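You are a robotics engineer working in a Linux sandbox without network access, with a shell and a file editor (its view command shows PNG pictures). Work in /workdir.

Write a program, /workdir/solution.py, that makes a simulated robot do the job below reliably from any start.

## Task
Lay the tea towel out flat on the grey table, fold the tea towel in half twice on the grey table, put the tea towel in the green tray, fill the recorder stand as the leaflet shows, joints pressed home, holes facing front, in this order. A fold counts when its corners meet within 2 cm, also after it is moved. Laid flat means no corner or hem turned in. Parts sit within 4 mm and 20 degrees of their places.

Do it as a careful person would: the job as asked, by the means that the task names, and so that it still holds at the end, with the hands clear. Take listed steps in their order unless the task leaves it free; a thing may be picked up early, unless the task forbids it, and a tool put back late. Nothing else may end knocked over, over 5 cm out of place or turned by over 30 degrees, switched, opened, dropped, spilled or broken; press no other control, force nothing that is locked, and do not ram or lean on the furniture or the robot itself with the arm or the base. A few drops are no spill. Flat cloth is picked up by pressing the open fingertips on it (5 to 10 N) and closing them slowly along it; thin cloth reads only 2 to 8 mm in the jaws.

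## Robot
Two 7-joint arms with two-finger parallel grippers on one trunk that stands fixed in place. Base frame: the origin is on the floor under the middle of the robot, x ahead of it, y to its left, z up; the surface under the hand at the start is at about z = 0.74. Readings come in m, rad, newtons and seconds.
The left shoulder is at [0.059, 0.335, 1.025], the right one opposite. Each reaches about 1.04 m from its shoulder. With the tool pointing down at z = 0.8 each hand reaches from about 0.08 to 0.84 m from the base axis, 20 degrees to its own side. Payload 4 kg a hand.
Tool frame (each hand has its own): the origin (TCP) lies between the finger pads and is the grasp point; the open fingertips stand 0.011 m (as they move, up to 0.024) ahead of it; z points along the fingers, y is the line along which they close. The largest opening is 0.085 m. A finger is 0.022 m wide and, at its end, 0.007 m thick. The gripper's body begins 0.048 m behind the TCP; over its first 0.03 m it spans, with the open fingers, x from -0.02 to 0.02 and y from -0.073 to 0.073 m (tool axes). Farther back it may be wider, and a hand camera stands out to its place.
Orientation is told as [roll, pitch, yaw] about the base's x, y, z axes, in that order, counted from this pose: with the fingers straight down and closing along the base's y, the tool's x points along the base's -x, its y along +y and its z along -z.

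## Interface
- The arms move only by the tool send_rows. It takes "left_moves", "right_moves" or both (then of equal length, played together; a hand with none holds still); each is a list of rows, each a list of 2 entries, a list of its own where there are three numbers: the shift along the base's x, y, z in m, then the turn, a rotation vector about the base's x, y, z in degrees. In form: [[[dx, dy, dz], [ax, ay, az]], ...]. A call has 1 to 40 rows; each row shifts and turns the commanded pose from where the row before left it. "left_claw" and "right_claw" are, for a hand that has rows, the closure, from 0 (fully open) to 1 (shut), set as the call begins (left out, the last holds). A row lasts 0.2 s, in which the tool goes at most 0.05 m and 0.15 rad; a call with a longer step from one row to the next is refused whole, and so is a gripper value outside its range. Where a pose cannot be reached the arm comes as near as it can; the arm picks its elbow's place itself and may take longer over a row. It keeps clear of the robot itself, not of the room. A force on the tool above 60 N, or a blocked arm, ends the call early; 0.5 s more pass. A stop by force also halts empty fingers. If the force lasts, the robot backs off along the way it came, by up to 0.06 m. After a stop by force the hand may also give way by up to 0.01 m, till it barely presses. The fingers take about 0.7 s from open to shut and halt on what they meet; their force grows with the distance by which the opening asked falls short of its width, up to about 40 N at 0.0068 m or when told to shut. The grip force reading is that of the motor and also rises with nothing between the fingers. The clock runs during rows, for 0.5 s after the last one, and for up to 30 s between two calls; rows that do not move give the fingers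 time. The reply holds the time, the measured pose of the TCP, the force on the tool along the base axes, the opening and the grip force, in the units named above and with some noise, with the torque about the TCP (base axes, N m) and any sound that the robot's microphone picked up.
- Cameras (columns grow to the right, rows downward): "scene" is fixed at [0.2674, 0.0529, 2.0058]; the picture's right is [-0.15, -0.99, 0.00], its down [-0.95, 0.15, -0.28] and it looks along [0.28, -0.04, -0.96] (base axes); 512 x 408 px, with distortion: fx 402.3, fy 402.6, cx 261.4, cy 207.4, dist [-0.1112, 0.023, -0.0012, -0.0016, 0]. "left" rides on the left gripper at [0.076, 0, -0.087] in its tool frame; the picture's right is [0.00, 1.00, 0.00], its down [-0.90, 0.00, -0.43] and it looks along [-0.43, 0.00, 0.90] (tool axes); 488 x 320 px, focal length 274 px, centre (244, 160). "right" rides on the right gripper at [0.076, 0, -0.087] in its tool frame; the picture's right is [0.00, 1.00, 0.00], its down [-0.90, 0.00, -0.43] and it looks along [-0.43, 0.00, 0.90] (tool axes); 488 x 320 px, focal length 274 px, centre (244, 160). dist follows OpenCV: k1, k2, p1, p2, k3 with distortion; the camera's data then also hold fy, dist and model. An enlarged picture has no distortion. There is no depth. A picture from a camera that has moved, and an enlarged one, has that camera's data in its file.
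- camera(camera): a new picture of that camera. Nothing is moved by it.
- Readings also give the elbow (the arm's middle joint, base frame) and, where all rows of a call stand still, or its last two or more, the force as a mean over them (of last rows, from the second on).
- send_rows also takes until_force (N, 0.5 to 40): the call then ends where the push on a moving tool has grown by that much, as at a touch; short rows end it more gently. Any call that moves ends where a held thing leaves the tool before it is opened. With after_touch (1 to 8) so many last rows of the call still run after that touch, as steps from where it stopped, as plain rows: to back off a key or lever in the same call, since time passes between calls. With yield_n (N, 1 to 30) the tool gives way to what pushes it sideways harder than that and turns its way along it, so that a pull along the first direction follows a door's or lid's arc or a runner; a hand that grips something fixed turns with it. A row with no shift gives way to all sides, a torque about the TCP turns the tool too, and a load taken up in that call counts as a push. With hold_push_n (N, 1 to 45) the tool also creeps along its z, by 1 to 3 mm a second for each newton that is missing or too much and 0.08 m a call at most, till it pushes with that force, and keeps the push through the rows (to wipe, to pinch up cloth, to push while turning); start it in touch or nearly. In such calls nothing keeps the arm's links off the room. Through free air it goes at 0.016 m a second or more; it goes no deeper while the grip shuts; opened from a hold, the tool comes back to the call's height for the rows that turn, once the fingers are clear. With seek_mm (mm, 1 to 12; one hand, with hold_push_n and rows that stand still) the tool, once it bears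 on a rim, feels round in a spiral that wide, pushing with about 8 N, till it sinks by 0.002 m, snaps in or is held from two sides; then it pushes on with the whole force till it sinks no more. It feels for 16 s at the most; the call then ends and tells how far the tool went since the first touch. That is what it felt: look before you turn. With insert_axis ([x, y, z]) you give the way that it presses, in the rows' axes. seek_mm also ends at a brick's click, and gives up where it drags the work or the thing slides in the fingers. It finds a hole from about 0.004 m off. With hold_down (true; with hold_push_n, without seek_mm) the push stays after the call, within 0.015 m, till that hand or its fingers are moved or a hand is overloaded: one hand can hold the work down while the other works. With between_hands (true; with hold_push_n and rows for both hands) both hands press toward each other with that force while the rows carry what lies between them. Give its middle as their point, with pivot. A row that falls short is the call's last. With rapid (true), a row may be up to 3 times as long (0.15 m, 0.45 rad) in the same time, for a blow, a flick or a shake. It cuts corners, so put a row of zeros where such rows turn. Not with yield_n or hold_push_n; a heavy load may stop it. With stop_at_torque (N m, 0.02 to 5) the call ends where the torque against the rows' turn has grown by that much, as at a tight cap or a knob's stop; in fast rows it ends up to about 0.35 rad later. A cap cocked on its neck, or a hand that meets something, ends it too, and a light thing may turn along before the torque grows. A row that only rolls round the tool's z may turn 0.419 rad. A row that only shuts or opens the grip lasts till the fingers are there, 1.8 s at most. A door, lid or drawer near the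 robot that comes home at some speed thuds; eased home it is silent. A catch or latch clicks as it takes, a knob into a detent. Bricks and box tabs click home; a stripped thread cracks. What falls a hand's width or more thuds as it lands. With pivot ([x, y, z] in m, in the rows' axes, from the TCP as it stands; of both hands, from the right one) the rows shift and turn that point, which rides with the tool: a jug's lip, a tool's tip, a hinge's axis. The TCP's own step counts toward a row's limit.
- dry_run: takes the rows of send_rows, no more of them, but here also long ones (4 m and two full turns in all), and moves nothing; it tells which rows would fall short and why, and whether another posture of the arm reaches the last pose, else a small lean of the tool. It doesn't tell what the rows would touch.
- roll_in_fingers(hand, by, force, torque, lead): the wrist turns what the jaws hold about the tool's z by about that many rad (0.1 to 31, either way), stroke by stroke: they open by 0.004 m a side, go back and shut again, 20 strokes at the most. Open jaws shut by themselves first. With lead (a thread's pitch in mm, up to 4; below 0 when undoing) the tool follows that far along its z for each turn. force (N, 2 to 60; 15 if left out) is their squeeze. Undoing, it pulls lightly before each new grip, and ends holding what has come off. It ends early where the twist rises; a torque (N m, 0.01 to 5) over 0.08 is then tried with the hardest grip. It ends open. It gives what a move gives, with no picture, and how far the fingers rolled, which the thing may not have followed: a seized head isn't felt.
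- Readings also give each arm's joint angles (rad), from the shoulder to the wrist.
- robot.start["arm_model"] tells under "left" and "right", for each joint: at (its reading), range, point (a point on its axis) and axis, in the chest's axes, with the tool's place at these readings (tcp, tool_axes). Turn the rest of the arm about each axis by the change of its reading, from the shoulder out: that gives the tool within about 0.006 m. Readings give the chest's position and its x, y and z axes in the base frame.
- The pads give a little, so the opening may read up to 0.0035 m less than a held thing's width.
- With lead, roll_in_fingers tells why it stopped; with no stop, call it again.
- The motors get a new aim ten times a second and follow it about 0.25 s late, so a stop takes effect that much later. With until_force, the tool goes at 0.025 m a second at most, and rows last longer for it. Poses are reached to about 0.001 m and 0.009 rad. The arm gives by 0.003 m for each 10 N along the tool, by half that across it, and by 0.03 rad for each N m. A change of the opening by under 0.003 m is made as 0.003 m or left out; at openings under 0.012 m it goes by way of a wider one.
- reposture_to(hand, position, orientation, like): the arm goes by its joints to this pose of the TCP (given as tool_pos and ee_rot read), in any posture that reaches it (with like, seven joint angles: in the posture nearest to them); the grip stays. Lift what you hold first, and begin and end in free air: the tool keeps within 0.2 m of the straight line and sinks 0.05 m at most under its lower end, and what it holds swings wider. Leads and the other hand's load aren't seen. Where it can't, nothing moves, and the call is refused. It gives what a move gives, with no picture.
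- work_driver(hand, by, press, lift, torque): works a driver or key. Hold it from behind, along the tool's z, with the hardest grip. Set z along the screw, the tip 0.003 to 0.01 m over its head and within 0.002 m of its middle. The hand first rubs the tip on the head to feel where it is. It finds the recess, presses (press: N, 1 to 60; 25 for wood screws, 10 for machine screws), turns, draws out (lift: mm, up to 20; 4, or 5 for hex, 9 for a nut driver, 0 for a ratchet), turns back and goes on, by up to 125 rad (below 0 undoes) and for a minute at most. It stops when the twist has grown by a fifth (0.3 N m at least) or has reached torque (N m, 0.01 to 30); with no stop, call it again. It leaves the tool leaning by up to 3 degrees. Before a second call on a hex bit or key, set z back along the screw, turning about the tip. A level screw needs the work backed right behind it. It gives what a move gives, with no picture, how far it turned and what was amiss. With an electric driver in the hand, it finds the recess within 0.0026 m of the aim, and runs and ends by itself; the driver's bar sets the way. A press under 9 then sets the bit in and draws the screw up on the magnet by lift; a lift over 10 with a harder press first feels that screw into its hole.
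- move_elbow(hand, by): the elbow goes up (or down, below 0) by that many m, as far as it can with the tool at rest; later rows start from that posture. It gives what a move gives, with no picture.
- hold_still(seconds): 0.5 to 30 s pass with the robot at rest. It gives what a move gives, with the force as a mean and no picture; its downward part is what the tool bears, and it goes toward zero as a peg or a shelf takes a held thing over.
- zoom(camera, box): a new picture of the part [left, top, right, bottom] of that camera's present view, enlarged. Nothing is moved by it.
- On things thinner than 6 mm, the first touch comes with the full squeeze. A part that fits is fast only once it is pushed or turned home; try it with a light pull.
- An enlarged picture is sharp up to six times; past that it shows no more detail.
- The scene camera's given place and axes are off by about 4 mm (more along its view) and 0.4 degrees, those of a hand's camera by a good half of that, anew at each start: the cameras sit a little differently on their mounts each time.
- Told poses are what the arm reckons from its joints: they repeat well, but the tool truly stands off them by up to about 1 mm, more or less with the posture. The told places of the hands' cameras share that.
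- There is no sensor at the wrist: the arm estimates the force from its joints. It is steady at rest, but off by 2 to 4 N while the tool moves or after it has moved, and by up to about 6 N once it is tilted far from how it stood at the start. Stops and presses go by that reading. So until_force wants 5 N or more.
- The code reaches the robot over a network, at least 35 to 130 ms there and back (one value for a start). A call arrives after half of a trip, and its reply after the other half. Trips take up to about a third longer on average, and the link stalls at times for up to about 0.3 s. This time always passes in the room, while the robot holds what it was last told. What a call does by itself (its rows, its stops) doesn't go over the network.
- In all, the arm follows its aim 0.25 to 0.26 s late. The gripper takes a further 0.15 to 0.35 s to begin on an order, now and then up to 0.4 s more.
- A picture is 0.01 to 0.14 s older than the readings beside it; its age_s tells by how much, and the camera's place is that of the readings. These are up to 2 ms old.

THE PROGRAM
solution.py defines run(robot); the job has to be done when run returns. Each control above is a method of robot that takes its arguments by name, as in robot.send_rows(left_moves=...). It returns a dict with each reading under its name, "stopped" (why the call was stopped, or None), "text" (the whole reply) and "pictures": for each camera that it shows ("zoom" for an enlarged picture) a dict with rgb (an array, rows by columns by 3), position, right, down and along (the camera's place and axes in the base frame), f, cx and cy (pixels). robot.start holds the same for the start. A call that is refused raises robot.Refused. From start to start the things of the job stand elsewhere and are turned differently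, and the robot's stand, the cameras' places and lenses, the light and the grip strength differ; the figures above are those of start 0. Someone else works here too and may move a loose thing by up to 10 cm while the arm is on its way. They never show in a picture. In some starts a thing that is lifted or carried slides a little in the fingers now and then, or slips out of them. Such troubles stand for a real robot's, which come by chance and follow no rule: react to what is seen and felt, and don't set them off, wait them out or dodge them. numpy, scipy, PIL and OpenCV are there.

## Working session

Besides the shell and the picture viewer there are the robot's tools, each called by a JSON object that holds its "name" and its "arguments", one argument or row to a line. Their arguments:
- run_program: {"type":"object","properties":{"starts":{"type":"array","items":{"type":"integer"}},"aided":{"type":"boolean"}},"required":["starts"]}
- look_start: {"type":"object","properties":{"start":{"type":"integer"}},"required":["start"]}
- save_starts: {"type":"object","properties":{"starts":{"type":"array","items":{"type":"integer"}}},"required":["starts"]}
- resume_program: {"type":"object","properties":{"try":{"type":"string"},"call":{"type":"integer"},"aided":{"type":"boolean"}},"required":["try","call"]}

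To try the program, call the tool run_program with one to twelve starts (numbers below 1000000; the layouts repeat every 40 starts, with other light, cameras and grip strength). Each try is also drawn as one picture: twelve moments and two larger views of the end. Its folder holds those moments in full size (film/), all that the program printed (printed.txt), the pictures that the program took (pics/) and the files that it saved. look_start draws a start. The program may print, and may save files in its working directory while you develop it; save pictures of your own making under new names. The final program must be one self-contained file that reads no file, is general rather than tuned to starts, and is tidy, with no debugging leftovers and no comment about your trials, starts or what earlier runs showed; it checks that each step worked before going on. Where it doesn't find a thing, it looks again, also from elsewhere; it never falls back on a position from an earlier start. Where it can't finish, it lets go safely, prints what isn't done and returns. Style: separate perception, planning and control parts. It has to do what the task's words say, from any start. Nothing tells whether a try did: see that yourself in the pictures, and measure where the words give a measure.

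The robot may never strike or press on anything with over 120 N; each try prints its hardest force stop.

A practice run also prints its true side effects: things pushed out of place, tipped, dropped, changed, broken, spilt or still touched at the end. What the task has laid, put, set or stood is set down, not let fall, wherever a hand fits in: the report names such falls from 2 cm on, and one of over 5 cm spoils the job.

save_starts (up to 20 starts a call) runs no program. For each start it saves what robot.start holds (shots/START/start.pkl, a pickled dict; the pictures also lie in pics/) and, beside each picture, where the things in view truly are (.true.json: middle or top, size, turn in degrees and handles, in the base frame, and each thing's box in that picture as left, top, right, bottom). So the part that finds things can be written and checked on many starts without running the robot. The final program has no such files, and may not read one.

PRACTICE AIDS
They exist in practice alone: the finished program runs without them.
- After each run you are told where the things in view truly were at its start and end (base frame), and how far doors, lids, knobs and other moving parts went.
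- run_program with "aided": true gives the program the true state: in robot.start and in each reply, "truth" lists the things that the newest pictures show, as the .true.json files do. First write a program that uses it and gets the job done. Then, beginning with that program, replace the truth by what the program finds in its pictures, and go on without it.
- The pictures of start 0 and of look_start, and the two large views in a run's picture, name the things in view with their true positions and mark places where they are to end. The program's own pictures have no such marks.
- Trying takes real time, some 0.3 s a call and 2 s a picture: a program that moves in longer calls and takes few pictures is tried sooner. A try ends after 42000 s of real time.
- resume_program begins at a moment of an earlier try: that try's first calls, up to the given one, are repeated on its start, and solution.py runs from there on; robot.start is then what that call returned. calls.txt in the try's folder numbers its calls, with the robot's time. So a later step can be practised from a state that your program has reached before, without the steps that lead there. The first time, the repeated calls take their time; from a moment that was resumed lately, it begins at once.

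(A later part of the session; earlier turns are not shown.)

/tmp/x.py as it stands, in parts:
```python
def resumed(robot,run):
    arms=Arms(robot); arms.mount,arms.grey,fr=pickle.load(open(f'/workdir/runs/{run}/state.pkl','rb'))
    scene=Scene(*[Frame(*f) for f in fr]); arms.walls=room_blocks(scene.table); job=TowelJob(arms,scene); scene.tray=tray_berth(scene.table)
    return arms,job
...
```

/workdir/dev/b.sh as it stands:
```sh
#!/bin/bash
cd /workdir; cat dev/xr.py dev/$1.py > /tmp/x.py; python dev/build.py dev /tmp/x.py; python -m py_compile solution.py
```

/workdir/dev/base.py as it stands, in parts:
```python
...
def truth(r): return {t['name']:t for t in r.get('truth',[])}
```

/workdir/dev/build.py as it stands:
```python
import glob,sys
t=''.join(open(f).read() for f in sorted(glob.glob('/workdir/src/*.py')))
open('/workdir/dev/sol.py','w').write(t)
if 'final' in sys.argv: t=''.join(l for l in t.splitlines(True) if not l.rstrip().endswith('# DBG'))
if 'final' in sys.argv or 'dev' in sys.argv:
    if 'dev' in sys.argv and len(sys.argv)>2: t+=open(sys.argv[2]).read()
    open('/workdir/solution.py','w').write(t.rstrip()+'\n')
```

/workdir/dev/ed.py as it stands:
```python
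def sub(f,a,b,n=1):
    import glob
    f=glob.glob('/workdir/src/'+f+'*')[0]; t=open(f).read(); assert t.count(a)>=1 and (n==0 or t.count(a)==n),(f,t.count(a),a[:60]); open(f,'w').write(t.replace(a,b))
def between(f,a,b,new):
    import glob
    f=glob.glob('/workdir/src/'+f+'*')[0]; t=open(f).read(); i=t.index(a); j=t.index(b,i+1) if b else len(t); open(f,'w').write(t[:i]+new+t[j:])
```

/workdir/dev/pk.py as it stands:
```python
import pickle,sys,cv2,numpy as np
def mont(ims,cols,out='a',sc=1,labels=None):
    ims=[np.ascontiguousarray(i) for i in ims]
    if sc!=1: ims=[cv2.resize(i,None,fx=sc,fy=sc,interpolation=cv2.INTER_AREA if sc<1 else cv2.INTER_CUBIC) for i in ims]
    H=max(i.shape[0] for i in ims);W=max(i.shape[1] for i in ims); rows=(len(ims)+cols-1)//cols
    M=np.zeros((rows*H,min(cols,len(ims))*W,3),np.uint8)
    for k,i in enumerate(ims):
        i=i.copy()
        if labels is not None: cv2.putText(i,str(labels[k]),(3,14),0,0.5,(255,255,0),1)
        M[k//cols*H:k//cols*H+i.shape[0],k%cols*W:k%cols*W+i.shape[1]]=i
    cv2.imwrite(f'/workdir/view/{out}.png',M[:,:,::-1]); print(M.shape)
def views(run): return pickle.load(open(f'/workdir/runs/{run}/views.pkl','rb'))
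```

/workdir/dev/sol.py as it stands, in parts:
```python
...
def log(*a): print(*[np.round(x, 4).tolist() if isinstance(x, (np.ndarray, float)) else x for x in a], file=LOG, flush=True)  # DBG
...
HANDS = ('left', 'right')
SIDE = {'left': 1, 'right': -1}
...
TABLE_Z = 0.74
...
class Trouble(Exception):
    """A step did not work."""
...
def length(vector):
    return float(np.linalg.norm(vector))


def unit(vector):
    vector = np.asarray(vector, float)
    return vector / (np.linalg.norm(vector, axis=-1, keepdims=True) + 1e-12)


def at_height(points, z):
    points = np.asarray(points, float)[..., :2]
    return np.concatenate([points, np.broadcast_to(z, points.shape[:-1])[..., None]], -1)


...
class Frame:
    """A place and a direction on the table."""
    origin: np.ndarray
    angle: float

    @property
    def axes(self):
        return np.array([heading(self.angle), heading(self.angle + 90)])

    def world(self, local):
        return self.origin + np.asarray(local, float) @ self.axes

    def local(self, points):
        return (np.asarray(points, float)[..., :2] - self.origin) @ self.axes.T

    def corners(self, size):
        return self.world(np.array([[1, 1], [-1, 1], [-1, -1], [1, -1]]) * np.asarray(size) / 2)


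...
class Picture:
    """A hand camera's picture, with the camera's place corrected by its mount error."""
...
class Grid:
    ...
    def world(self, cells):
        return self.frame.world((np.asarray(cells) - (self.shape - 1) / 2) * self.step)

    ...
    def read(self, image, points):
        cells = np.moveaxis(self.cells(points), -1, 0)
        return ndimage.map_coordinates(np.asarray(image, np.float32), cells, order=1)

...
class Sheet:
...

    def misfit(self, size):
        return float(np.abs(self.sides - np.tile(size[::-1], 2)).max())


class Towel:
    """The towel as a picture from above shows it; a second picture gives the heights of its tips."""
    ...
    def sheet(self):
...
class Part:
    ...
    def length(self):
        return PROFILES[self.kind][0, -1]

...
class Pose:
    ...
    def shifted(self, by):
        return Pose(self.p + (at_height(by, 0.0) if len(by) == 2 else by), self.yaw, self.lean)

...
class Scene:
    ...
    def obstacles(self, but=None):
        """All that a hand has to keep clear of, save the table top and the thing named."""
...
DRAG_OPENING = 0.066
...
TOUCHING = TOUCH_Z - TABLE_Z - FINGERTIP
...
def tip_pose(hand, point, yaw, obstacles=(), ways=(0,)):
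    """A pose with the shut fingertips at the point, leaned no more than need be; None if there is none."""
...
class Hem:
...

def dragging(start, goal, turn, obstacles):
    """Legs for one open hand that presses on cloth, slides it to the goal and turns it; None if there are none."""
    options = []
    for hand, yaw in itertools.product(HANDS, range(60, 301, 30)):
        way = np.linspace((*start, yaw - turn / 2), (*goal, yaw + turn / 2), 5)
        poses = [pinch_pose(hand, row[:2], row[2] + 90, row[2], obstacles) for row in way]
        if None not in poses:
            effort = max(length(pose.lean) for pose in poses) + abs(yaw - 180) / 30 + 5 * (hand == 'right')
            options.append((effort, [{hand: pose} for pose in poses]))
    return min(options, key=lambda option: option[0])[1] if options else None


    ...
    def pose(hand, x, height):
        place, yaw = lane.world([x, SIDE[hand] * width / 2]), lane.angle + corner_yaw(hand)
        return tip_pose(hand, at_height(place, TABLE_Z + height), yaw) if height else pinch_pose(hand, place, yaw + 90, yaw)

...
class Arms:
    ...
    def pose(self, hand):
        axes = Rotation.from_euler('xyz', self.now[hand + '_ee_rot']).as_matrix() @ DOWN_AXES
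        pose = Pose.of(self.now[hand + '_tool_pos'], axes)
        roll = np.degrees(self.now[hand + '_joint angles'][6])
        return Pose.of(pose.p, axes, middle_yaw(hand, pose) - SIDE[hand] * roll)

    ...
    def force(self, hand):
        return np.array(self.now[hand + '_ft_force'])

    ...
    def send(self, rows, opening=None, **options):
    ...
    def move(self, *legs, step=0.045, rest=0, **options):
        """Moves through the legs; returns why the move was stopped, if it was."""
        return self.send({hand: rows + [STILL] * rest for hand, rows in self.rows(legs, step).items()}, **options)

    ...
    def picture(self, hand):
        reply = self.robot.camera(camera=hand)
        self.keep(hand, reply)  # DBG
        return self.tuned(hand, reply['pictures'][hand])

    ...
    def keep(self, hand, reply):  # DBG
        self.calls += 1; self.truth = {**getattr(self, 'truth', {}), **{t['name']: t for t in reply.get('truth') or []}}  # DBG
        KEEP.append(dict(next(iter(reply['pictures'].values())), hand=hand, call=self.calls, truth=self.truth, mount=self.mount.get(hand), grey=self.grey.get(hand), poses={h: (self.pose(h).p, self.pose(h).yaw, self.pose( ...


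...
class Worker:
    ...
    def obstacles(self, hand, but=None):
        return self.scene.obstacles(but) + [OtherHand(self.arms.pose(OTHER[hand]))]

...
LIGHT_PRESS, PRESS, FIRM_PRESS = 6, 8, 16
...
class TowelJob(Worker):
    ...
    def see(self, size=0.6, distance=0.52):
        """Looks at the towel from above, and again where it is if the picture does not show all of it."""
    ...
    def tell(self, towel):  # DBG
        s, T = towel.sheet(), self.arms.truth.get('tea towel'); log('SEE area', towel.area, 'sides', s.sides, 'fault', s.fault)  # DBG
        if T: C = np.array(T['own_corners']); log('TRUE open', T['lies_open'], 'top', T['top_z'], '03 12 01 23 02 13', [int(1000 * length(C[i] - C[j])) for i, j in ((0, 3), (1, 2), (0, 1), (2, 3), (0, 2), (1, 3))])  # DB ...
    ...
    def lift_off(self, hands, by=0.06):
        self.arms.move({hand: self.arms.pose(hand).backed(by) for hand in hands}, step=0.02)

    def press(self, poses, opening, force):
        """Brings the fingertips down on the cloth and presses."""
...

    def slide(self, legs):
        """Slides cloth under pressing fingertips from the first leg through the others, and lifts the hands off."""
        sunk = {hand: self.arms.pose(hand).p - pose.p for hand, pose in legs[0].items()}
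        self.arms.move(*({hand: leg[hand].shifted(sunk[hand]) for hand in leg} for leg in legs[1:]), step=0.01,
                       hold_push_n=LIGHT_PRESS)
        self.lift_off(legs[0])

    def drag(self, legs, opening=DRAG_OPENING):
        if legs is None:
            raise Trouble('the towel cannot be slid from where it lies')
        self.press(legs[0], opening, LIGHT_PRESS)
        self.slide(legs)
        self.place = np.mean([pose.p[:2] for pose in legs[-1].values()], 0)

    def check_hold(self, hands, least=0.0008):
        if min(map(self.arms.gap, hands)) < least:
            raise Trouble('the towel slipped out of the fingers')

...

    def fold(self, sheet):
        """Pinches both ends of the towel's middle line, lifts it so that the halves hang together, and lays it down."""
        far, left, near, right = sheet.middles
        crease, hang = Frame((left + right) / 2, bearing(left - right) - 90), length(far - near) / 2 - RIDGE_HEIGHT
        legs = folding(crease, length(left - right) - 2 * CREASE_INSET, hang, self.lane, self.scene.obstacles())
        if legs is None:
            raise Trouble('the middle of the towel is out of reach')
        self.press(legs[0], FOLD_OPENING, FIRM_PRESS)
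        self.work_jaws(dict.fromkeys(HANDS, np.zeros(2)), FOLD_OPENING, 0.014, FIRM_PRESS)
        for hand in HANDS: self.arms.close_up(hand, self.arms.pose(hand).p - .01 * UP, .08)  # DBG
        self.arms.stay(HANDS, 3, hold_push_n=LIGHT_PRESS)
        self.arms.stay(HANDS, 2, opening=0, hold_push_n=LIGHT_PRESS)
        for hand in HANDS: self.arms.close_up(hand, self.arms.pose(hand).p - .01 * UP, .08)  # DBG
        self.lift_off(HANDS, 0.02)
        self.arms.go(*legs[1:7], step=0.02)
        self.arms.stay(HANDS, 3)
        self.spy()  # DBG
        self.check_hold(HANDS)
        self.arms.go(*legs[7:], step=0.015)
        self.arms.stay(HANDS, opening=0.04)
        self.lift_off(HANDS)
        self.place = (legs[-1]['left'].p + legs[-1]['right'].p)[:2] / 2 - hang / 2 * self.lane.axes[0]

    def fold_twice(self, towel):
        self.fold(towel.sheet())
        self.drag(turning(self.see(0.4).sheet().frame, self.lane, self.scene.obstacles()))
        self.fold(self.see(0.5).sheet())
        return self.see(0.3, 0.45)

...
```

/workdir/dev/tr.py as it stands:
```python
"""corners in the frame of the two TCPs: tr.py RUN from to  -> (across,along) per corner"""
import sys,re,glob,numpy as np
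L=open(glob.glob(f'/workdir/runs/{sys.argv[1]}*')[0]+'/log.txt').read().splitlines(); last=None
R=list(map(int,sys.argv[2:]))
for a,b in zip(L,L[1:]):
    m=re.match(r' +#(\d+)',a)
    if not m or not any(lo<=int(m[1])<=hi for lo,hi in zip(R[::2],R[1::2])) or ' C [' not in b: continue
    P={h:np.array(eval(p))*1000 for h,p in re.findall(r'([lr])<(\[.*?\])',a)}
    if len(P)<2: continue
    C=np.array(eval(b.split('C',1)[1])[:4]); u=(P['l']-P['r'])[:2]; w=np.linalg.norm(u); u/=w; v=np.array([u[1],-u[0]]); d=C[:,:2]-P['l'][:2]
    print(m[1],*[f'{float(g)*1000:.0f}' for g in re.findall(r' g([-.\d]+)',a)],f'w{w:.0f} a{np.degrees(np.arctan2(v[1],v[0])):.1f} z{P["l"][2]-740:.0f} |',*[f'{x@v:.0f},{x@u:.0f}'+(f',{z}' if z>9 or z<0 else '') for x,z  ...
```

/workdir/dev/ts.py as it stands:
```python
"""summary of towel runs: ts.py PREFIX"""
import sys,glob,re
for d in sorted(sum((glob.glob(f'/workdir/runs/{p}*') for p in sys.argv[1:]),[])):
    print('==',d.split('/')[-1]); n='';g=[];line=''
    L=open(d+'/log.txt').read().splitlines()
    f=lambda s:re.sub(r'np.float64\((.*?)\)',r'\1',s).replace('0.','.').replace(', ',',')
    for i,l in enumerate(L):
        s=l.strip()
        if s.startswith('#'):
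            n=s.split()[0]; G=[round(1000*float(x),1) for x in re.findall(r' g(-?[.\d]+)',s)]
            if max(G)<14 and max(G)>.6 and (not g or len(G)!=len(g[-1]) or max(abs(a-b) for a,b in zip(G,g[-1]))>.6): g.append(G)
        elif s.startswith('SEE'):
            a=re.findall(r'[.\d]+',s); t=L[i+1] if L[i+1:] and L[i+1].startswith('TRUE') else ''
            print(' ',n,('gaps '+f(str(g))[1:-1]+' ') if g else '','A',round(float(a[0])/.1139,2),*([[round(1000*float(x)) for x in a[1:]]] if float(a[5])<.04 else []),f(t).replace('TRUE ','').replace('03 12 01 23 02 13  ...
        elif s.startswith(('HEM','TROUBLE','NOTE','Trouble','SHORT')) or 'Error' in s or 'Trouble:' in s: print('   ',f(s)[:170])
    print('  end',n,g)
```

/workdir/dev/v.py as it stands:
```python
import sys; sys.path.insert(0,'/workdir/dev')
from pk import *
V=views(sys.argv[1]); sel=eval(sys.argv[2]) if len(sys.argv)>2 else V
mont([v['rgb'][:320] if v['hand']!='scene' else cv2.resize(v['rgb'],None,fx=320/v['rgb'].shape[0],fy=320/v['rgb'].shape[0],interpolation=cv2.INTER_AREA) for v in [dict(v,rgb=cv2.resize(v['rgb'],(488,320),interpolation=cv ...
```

```bash
cd /workdir; python dev/ts.py 061; python dev/v.py 061_start36 'V[1:]' 6 .6
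```

```text
== 061_start36
  #2  A 0.99 [288, 388, 291, 389, 4] open .99 top .747 [394,392,290,289,493,482]
  #26 gaps [2.7,2.7]  A 0.51 [293, 195, 300, 193, 4] open .5 top .747 [7,8,293,294,300,287]
  #35  A 0.51 [194, 299, 192, 295, 4] open .52 top .747 [7,8,291,293,299,285]
  #59 gaps [2.5,4.5]  A 0.31 open .33 top .773 [165,164,29,36,192,136]
  #69  A 0.31 open .33 top .773 [166,159,30,30,188,136]
  #91 gaps [12.0],[3.5]  A 0.29 open .29 top .804 [165,155,42,53,194,124]
  end #91 []
(576, 1758, 3)
```

View /workdir/view/a.png

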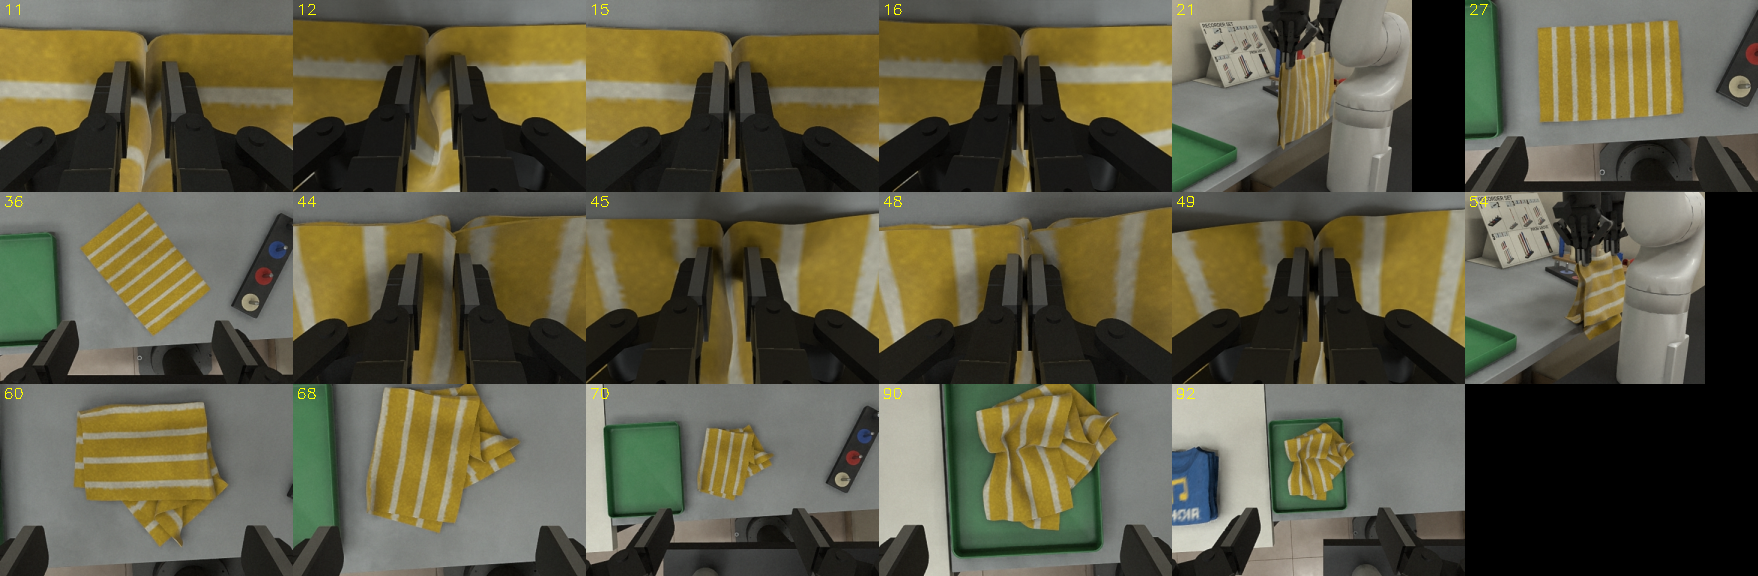

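```bash
cd /workdir; python dev/tr.py 061 6 24 39 52; python - <<'E'
import sys,re,glob; sys.path.insert(0,'dev')
from t3 import *
v=views('061_start36')[0]; tw=Towel([Picture(v,v['mount'],v['grey'])],Frame(np.array([.48,.16]),0)); s=tw.sheet(); C=s.corners
print((C*1000).round(),length(C[0]-C[2]),length(C[1]-C[3]),v['truth']['tea towel']['own_corners'])
for f in sorted(glob.glob('runs/0[0-3]*/*.txt')):
    t=open(f).read(); best=None
    for m in re.finditer(r"own_corners.?: (\[\[.*?\]\])|(\[\[[-\d., ]+\], \[[-\d., ]+\], \[[-\d., ]+\], \[[-\d., ]+\]\])",t):
        C=np.array(eval(m[1] or m[2])); d=[int(1000*length(C[i]-C[j])) for i,j in ((0,3),(1,2),(0,1),(2,3),(0,2),(1,3))]
        if min(d[4:])>440 and (best is None or sum(d)>sum(best)): best=d
    if best: print(f,best)
E
```

```text
6 44 44 w245 a-0.2 z26 | -196,28 -195,-262 198,-270 198,19 top 7
7 45 44 w243 a-0.0 z23 | -196,29 -195,-261 195,-271 198,18 top 7
8 33 33 w243 a-0.0 z25 | -190,32 -189,-262 193,-270 194,19 top 13
9 24 24 w241 a0.0 z25 | -185,34 -185,-260 188,-270 189,22 top 16
10 14 14 w241 a-0.1 z26 | -180,34 -180,-261 182,-270 185,21 top 19
13 14 14 w242 a-0.1 z26 | -180,33 -179,-262 183,-270 185,21 top 19
14 3 3 w243 a-0.1 z26 | -179,31 -175,-262 178,-270 178,23 top 20
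17 2 3 w246 a-0.3 z43 | -178,30 -177,-263 177,-270 178,19 top 34
18 2 3 w241 a3.0 z226 | -28,26,22 -20,-261,23 -3,-266,22 -8,20,20 top 218
19 2 3 w241 a3.0 z226 | -8,28,20 -3,-261,22 9,-266,22 8,19,20 top 217
22 2 2 w242 a3.1 z53 | -173,32 -171,-262 -171,-269 -174,26 top 44
23 40 40 w241 a3.0 z53 | -174,32 -171,-262 -172,-269 -173,26 top 7
24 40 40 w240 a3.0 z114 | -174,33 -171,-261 -172,-268 -173,26 top 7
39 44 44 w149 a38.4 z26 | 150,25 -142,20 -149,19 144,25 top 7
40 44 44 w149 a39.2 z24 | 150,24 -142,21 -149,21 144,24 top 7
41 33 33 w147 a39.5 z26 | 143,29 -137,22 -144,21 136,28 top 12
42 24 24 w147 a40.0 z26 | 139,28 -133,22 -140,21 132,28 top 15
43 15 14 w146 a39.8 z26 | 133,29 -128,23 -134,23 128,29 top 19
46 14 14 w147 a39.4 z27 | 133,29 -128,21 -134,21 128,28 top 20
47 2 4 w148 a39.1 z27 | 119,37 -128,18 -135,18 128,28 top 21
50 2 4 w150 a38.2 z44 | 114,40 -129,17 -137,16 134,24 top 36
51 2 4 w144 a2.8 z180 | 5,43,50 -31,19,30 0,-91,-49 69,-65 top 170
52 2 4 w144 a2.9 z180 | 5,44,50 -24,20,29 11,-90,-49 68,-65 top 170
[[677. 299.]
 [288. 310.]
 [288.  19.]
 [676.  11.]] 0.4793434690556228 0.4896008370246498 [[0.287, 0.311, 0.743], [0.287, 0.021, 0.744], [0.679, 0.011, 0.741], [0.681, 0.3, 0.742]]
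runs/010_start1/log.txt [349, 384, 274, 289, 456, 468]
runs/011_start1/log.txt [385, 360, 282, 284, 462, 471]
runs/013_start1/log.txt [349, 392, 294, 291, 463, 479]
runs/038_start36/log.txt [290, 288, 384, 391, 478, 489]
runs/039_start36/log.txt [290, 288, 384, 391, 478, 489]
```

```bash
cd /workdir; cat > dev/x4.py <<'E'
def test(robot):
    arms,job=resumed(robot,'036_start36'); L=job.lane; job.place=L.world([.22,0]); arms.watch=0
    C=job.see().sheet().corners; a,b=C[1],C[3]; u=unit(a-b)
    P={'left':tip_pose('left',at_height(a-.04*u,TABLE_Z+TOUCHING),180),'right':tip_pose('right',at_height(b+.04*u,TABLE_Z+TOUCHING),200)}
    job.press(P,0,10)
    def note():
        arms.picture('right'); arms.keep('scene',robot.camera(camera='scene')); C=np.array(arms.truth['tea towel']['own_corners']); log('NOTE',round(1000*length(arms.pose('left').p-arms.pose('right').p)),round((arms.force('right')-arms.force('left'))[:2]@u/2,1),[int(1000*length(C[i]-C[j])) for i,j in ((0,3),(1,2),(0,1),(2,3),(0,2),(1,3))],arms.truth['tea towel']['top_z'])
    note()
    for k in range(5):
        arms.send({h:[[[*(SIDE[h]*u*.001),0],[0,0,0]]]*2 for h in HANDS},hold_push_n=10); note()
    job.lift_off(HANDS); note(); job.see()
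E
dev/b.sh x4
```

```text
(no output)
```

{"name": "resume_program", "arguments": {
  "try": "059_start36",
  "call": 106,
  "aided": true
}}

```text
start 36: the program ran to its end; ended at 250 s after 30 calls; force stops 0; side effects: none; picture: runs/062_start36/film.png
truly, at the start (base frame, m): tea towel middle [0.486, 0.074, 0.757], its own corners [[0.389, 0.022, 0.755], [0.453, 0.073, 0.741], [0.649, 0.028, 0.761], [0.46, 0.207, 0.741]], 30% lying open; grey table top [0.593, 0.044, 0.74], turned -87.0 degrees; towel tray top [0.472, 0.345, 0.744], turned -96.0 degrees; recorder stand middle [0.474, -0.141, 0.765], turned -117.0 degrees; cleaning rod middle [0.668, -0.444, 0.855], turned -98.0 degrees; cream foot joint middle [0.485, -0.354, 0.781], turned -98.0 degrees; red foot joint middle [0.431, -0.485, 0.754], turned 161.0 degrees; blue foot joint middle [0.422, -0.345, 0.781], turned -98.0 degrees; cream middle joint middle [0.538, -0.431, 0.835], turned -98.0 degrees; cream head joint middle [0.612, -0.373, 0.811], turned -98.0 degrees; red middle joint middle [0.602, -0.44, 0.835], turned -98.0 degrees; red head joint middle [0.548, -0.364, 0.811], turned -98.0 degrees; blue middle joint middle [0.675, -0.382, 0.835], turned -98.0 degrees; blue head joint middle [0.475, -0.422, 0.811], turned -98.0 degrees; drying board middle [0.543, -0.397, 0.759], turned -98.0 degrees; green tray middle [0.472, 0.345, 0.755], turned -96.0 degrees
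truly, at the end (base frame, m): tea towel middle [0.488, 0.157, 0.741], its own corners [[0.291, 0.31, 0.743], [0.295, 0.021, 0.744], [0.686, 0.009, 0.741], [0.678, 0.3, 0.742]], 97% lying open; grey table top [0.593, 0.044, 0.74], turned -87.0 degrees; towel tray top [0.413, 0.511, 0.744], turned -87.0 degrees; recorder stand middle [0.474, -0.141, 0.765], turned -117.0 degrees; cleaning rod middle [0.668, -0.444, 0.855], turned -98.0 degrees; cream foot joint middle [0.485, -0.354, 0.781], turned -98.0 degrees; red foot joint middle [0.431, -0.485, 0.754], turned 161.0 degrees; blue foot joint middle [0.422, -0.345, 0.781], turned -98.0 degrees; cream middle joint middle [0.538, -0.431, 0.835], turned -98.0 degrees; cream head joint middle [0.612, -0.373, 0.811], turned -98.0 degrees; red middle joint middle [0.602, -0.44, 0.835], turned -98.0 degrees; red head joint middle [0.548, -0.364, 0.811], turned -98.0 degrees; blue middle joint middle [0.675, -0.382, 0.835], turned -98.0 degrees; blue head joint middle [0.475, -0.422, 0.811], turned -98.0 degrees; drying board middle [0.543, -0.397, 0.759], turned -98.0 degrees
```

```bash
cd /workdir; python dev/ts.py 062
```

```text
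== 062_start36
  #2  A 0.99 [288, 388, 291, 389, 4] open .99 top .747 [394,392,290,289,493,482]
    NOTE 407 2.2 [394,394,290,288,494,482] .747
    NOTE 409 3.0 [395,394,290,287,495,481] .747
    NOTE 412 4.3 [396,394,293,287,497,482] .747
    NOTE 416 4.5 [396,394,292,289,501,479] .748
    NOTE 418 4.8 [396,394,292,290,503,478] .75
    NOTE 423 5.3 [394,394,291,293,507,473] .753
    NOTE 420 1.0 [387,391,289,291,496,473] .749
  #29  A 0.97 [289, 380, 286, 387, 4] open .97 top .749 [387,391,289,291,496,473]
  end #29 []
```

```bash
cd /workdir; python - <<'E'
import sys; sys.path.insert(0,'dev')
from ed import *
sub('30_','''    def misfit(self, size):''','''    @property
    def skew(self):
        """How much longer the diagonal from the far left corner is than the other one."""
        return length(self.corners[0] - self.corners[2]) - length(self.corners[1] - self.corners[3])

    def misfit(self, size):''')
sub('60_','def dragging(','''def squaring(sheet, obstacles):
    """Legs for two fingertips that stretch the shorter diagonal, farther than it springs back; None if there are none."""
    left, right = sheet.corners[[1, 3] if sheet.skew > 0 else [0, 2]]
    along, legs = unit(left - right), []
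    for inset in (0.045, 0.045 - 0.35 * (abs(sheet.skew) + 0.011)):
        legs.append({hand: tip_pose(hand, at_height(corner - SIDE[hand] * inset * along, TABLE_Z + TOUCHING), 180, obstacles,
                                    (0, -30, 30)) for hand, corner in zip(HANDS, (left, right))})
    return None if any(None in leg.values() for leg in legs) else legs


def dragging(''')
sub('80_','    def fold(self, sheet):','''    def square_up(self, sheet):
        """Pulls the weave square, for the corners of a skewed towel cannot meet."""
        for _ in range(3):
            legs = squaring(sheet, self.scene.obstacles())
            if abs(sheet.skew) > 0.003 and legs:
                self.drag(legs, 0, 10)
                sheet = self.see().sheet()
        return sheet

    def fold(self, sheet):''')
sub('80_','self.fold(towel.sheet())','self.fold(self.square_up(towel.sheet()))')
between('80_','    def slide(self, legs)','    def check_hold','''    def drag(self, legs, opening=DRAG_OPENING, force=LIGHT_PRESS):
        """Presses the fingertips on the cloth, slides it through the legs and lifts the hands off."""
        if legs is None:
            raise Trouble('the towel cannot be slid from where it lies')
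        self.press(legs[0], opening, force)
        sunk = {hand: self.arms.pose(hand).p - pose.p for hand, pose in legs[0].items()}
        self.arms.move(*({hand: leg[hand].shifted(sunk[hand]) for hand in leg} for leg in legs[1:]), step=0.01, rest=1,
                       hold_push_n=force)
        self.lift_off(legs[0])
        self.place = np.mean([pose.p[:2] for pose in legs[-1].values()], 0)

''')
sub('80_',"'fault', s.fault)","'fault', s.fault, 'skew', abs(s.skew))")
E
dev/b.sh x4
```

```text
(no output)
```

{"name": "resume_program", "arguments": {
  "try": "059_start36",
  "call": 106,
  "aided": true
}}

```text
start 36: the program ran to its end; ended at 252 s after 30 calls; force stops 0; side effects: none; picture: runs/063_start36/film.png
truly, at the start (base frame, m): tea towel middle [0.486, 0.074, 0.757], its own corners [[0.389, 0.022, 0.755], [0.453, 0.073, 0.741], [0.649, 0.028, 0.761], [0.46, 0.207, 0.741]], 30% lying open; grey table top [0.593, 0.044, 0.74], turned -87.0 degrees; towel tray top [0.472, 0.345, 0.744], turned -96.0 degrees; recorder stand middle [0.474, -0.141, 0.765], turned -117.0 degrees; cleaning rod middle [0.668, -0.444, 0.855], turned -98.0 degrees; cream foot joint middle [0.485, -0.354, 0.781], turned -98.0 degrees; red foot joint middle [0.431, -0.485, 0.754], turned 161.0 degrees; blue foot joint middle [0.422, -0.345, 0.781], turned -98.0 degrees; cream middle joint middle [0.538, -0.431, 0.835], turned -98.0 degrees; cream head joint middle [0.612, -0.373, 0.811], turned -98.0 degrees; red middle joint middle [0.602, -0.44, 0.835], turned -98.0 degrees; red head joint middle [0.548, -0.364, 0.811], turned -98.0 degrees; blue middle joint middle [0.675, -0.382, 0.835], turned -98.0 degrees; blue head joint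 middle [0.475, -0.422, 0.811], turned -98.0 degrees; drying board middle [0.543, -0.397, 0.759], turned -98.0 degrees; green tray middle [0.472, 0.345, 0.755], turned -96.0 degrees
truly, at the end (base frame, m): tea towel middle [0.487, 0.158, 0.741], its own corners [[0.291, 0.311, 0.744], [0.293, 0.022, 0.744], [0.684, 0.008, 0.741], [0.679, 0.299, 0.742]], 97% lying open; grey table top [0.593, 0.044, 0.74], turned -87.0 degrees; towel tray top [0.413, 0.511, 0.744], turned -87.0 degrees; recorder stand middle [0.474, -0.141, 0.765], turned -117.0 degrees; cleaning rod middle [0.668, -0.444, 0.855], turned -98.0 degrees; cream foot joint middle [0.485, -0.354, 0.781], turned -98.0 degrees; red foot joint middle [0.431, -0.485, 0.754], turned 161.0 degrees; blue foot joint middle [0.422, -0.345, 0.781], turned -98.0 degrees; cream middle joint middle [0.538, -0.431, 0.835], turned -98.0 degrees; cream head joint middle [0.612, -0.373, 0.811], turned -98.0 degrees; red middle joint middle [0.602, -0.44, 0.835], turned -98.0 degrees; red head joint middle [0.548, -0.364, 0.811], turned -98.0 degrees; blue middle joint middle [0.675, -0.382, 0.835], turned -98.0 degrees; blue head joint middle [0.475, -0.422, 0.811], turned -98.0 degrees; drying board middle [0.543, -0.397, 0.759], turned -98.0 degrees
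```

```bash
cd /workdir; python dev/ts.py 063; python dev/v.py 063_start36 'V[1:]' 6 .6
```

```text
== 063_start36
  #2  A 0.99 [288, 388, 291, 389, 4, 10] open .99 top .747 [394,392,290,289,493,482]
    NOTE 407 1.8 [394,393,290,288,493,482] .747
    NOTE 408 3.2 [395,393,290,288,494,482] .747
    NOTE 412 3.7 [396,394,292,288,497,482] .747
    NOTE 415 3.9 [396,395,292,290,500,481] .747
    NOTE 419 4.3 [395,393,292,292,503,477] .751
    NOTE 423 4.8 [395,392,292,293,507,473] .752
    NOTE 421 -.2 [388,391,289,291,496,475] .748
  #29  A 0.98 [288, 382, 286, 388, 4, 23] open .97 top .748 [388,391,289,291,496,475]
  end #29 []
(576, 1758, 3)
```

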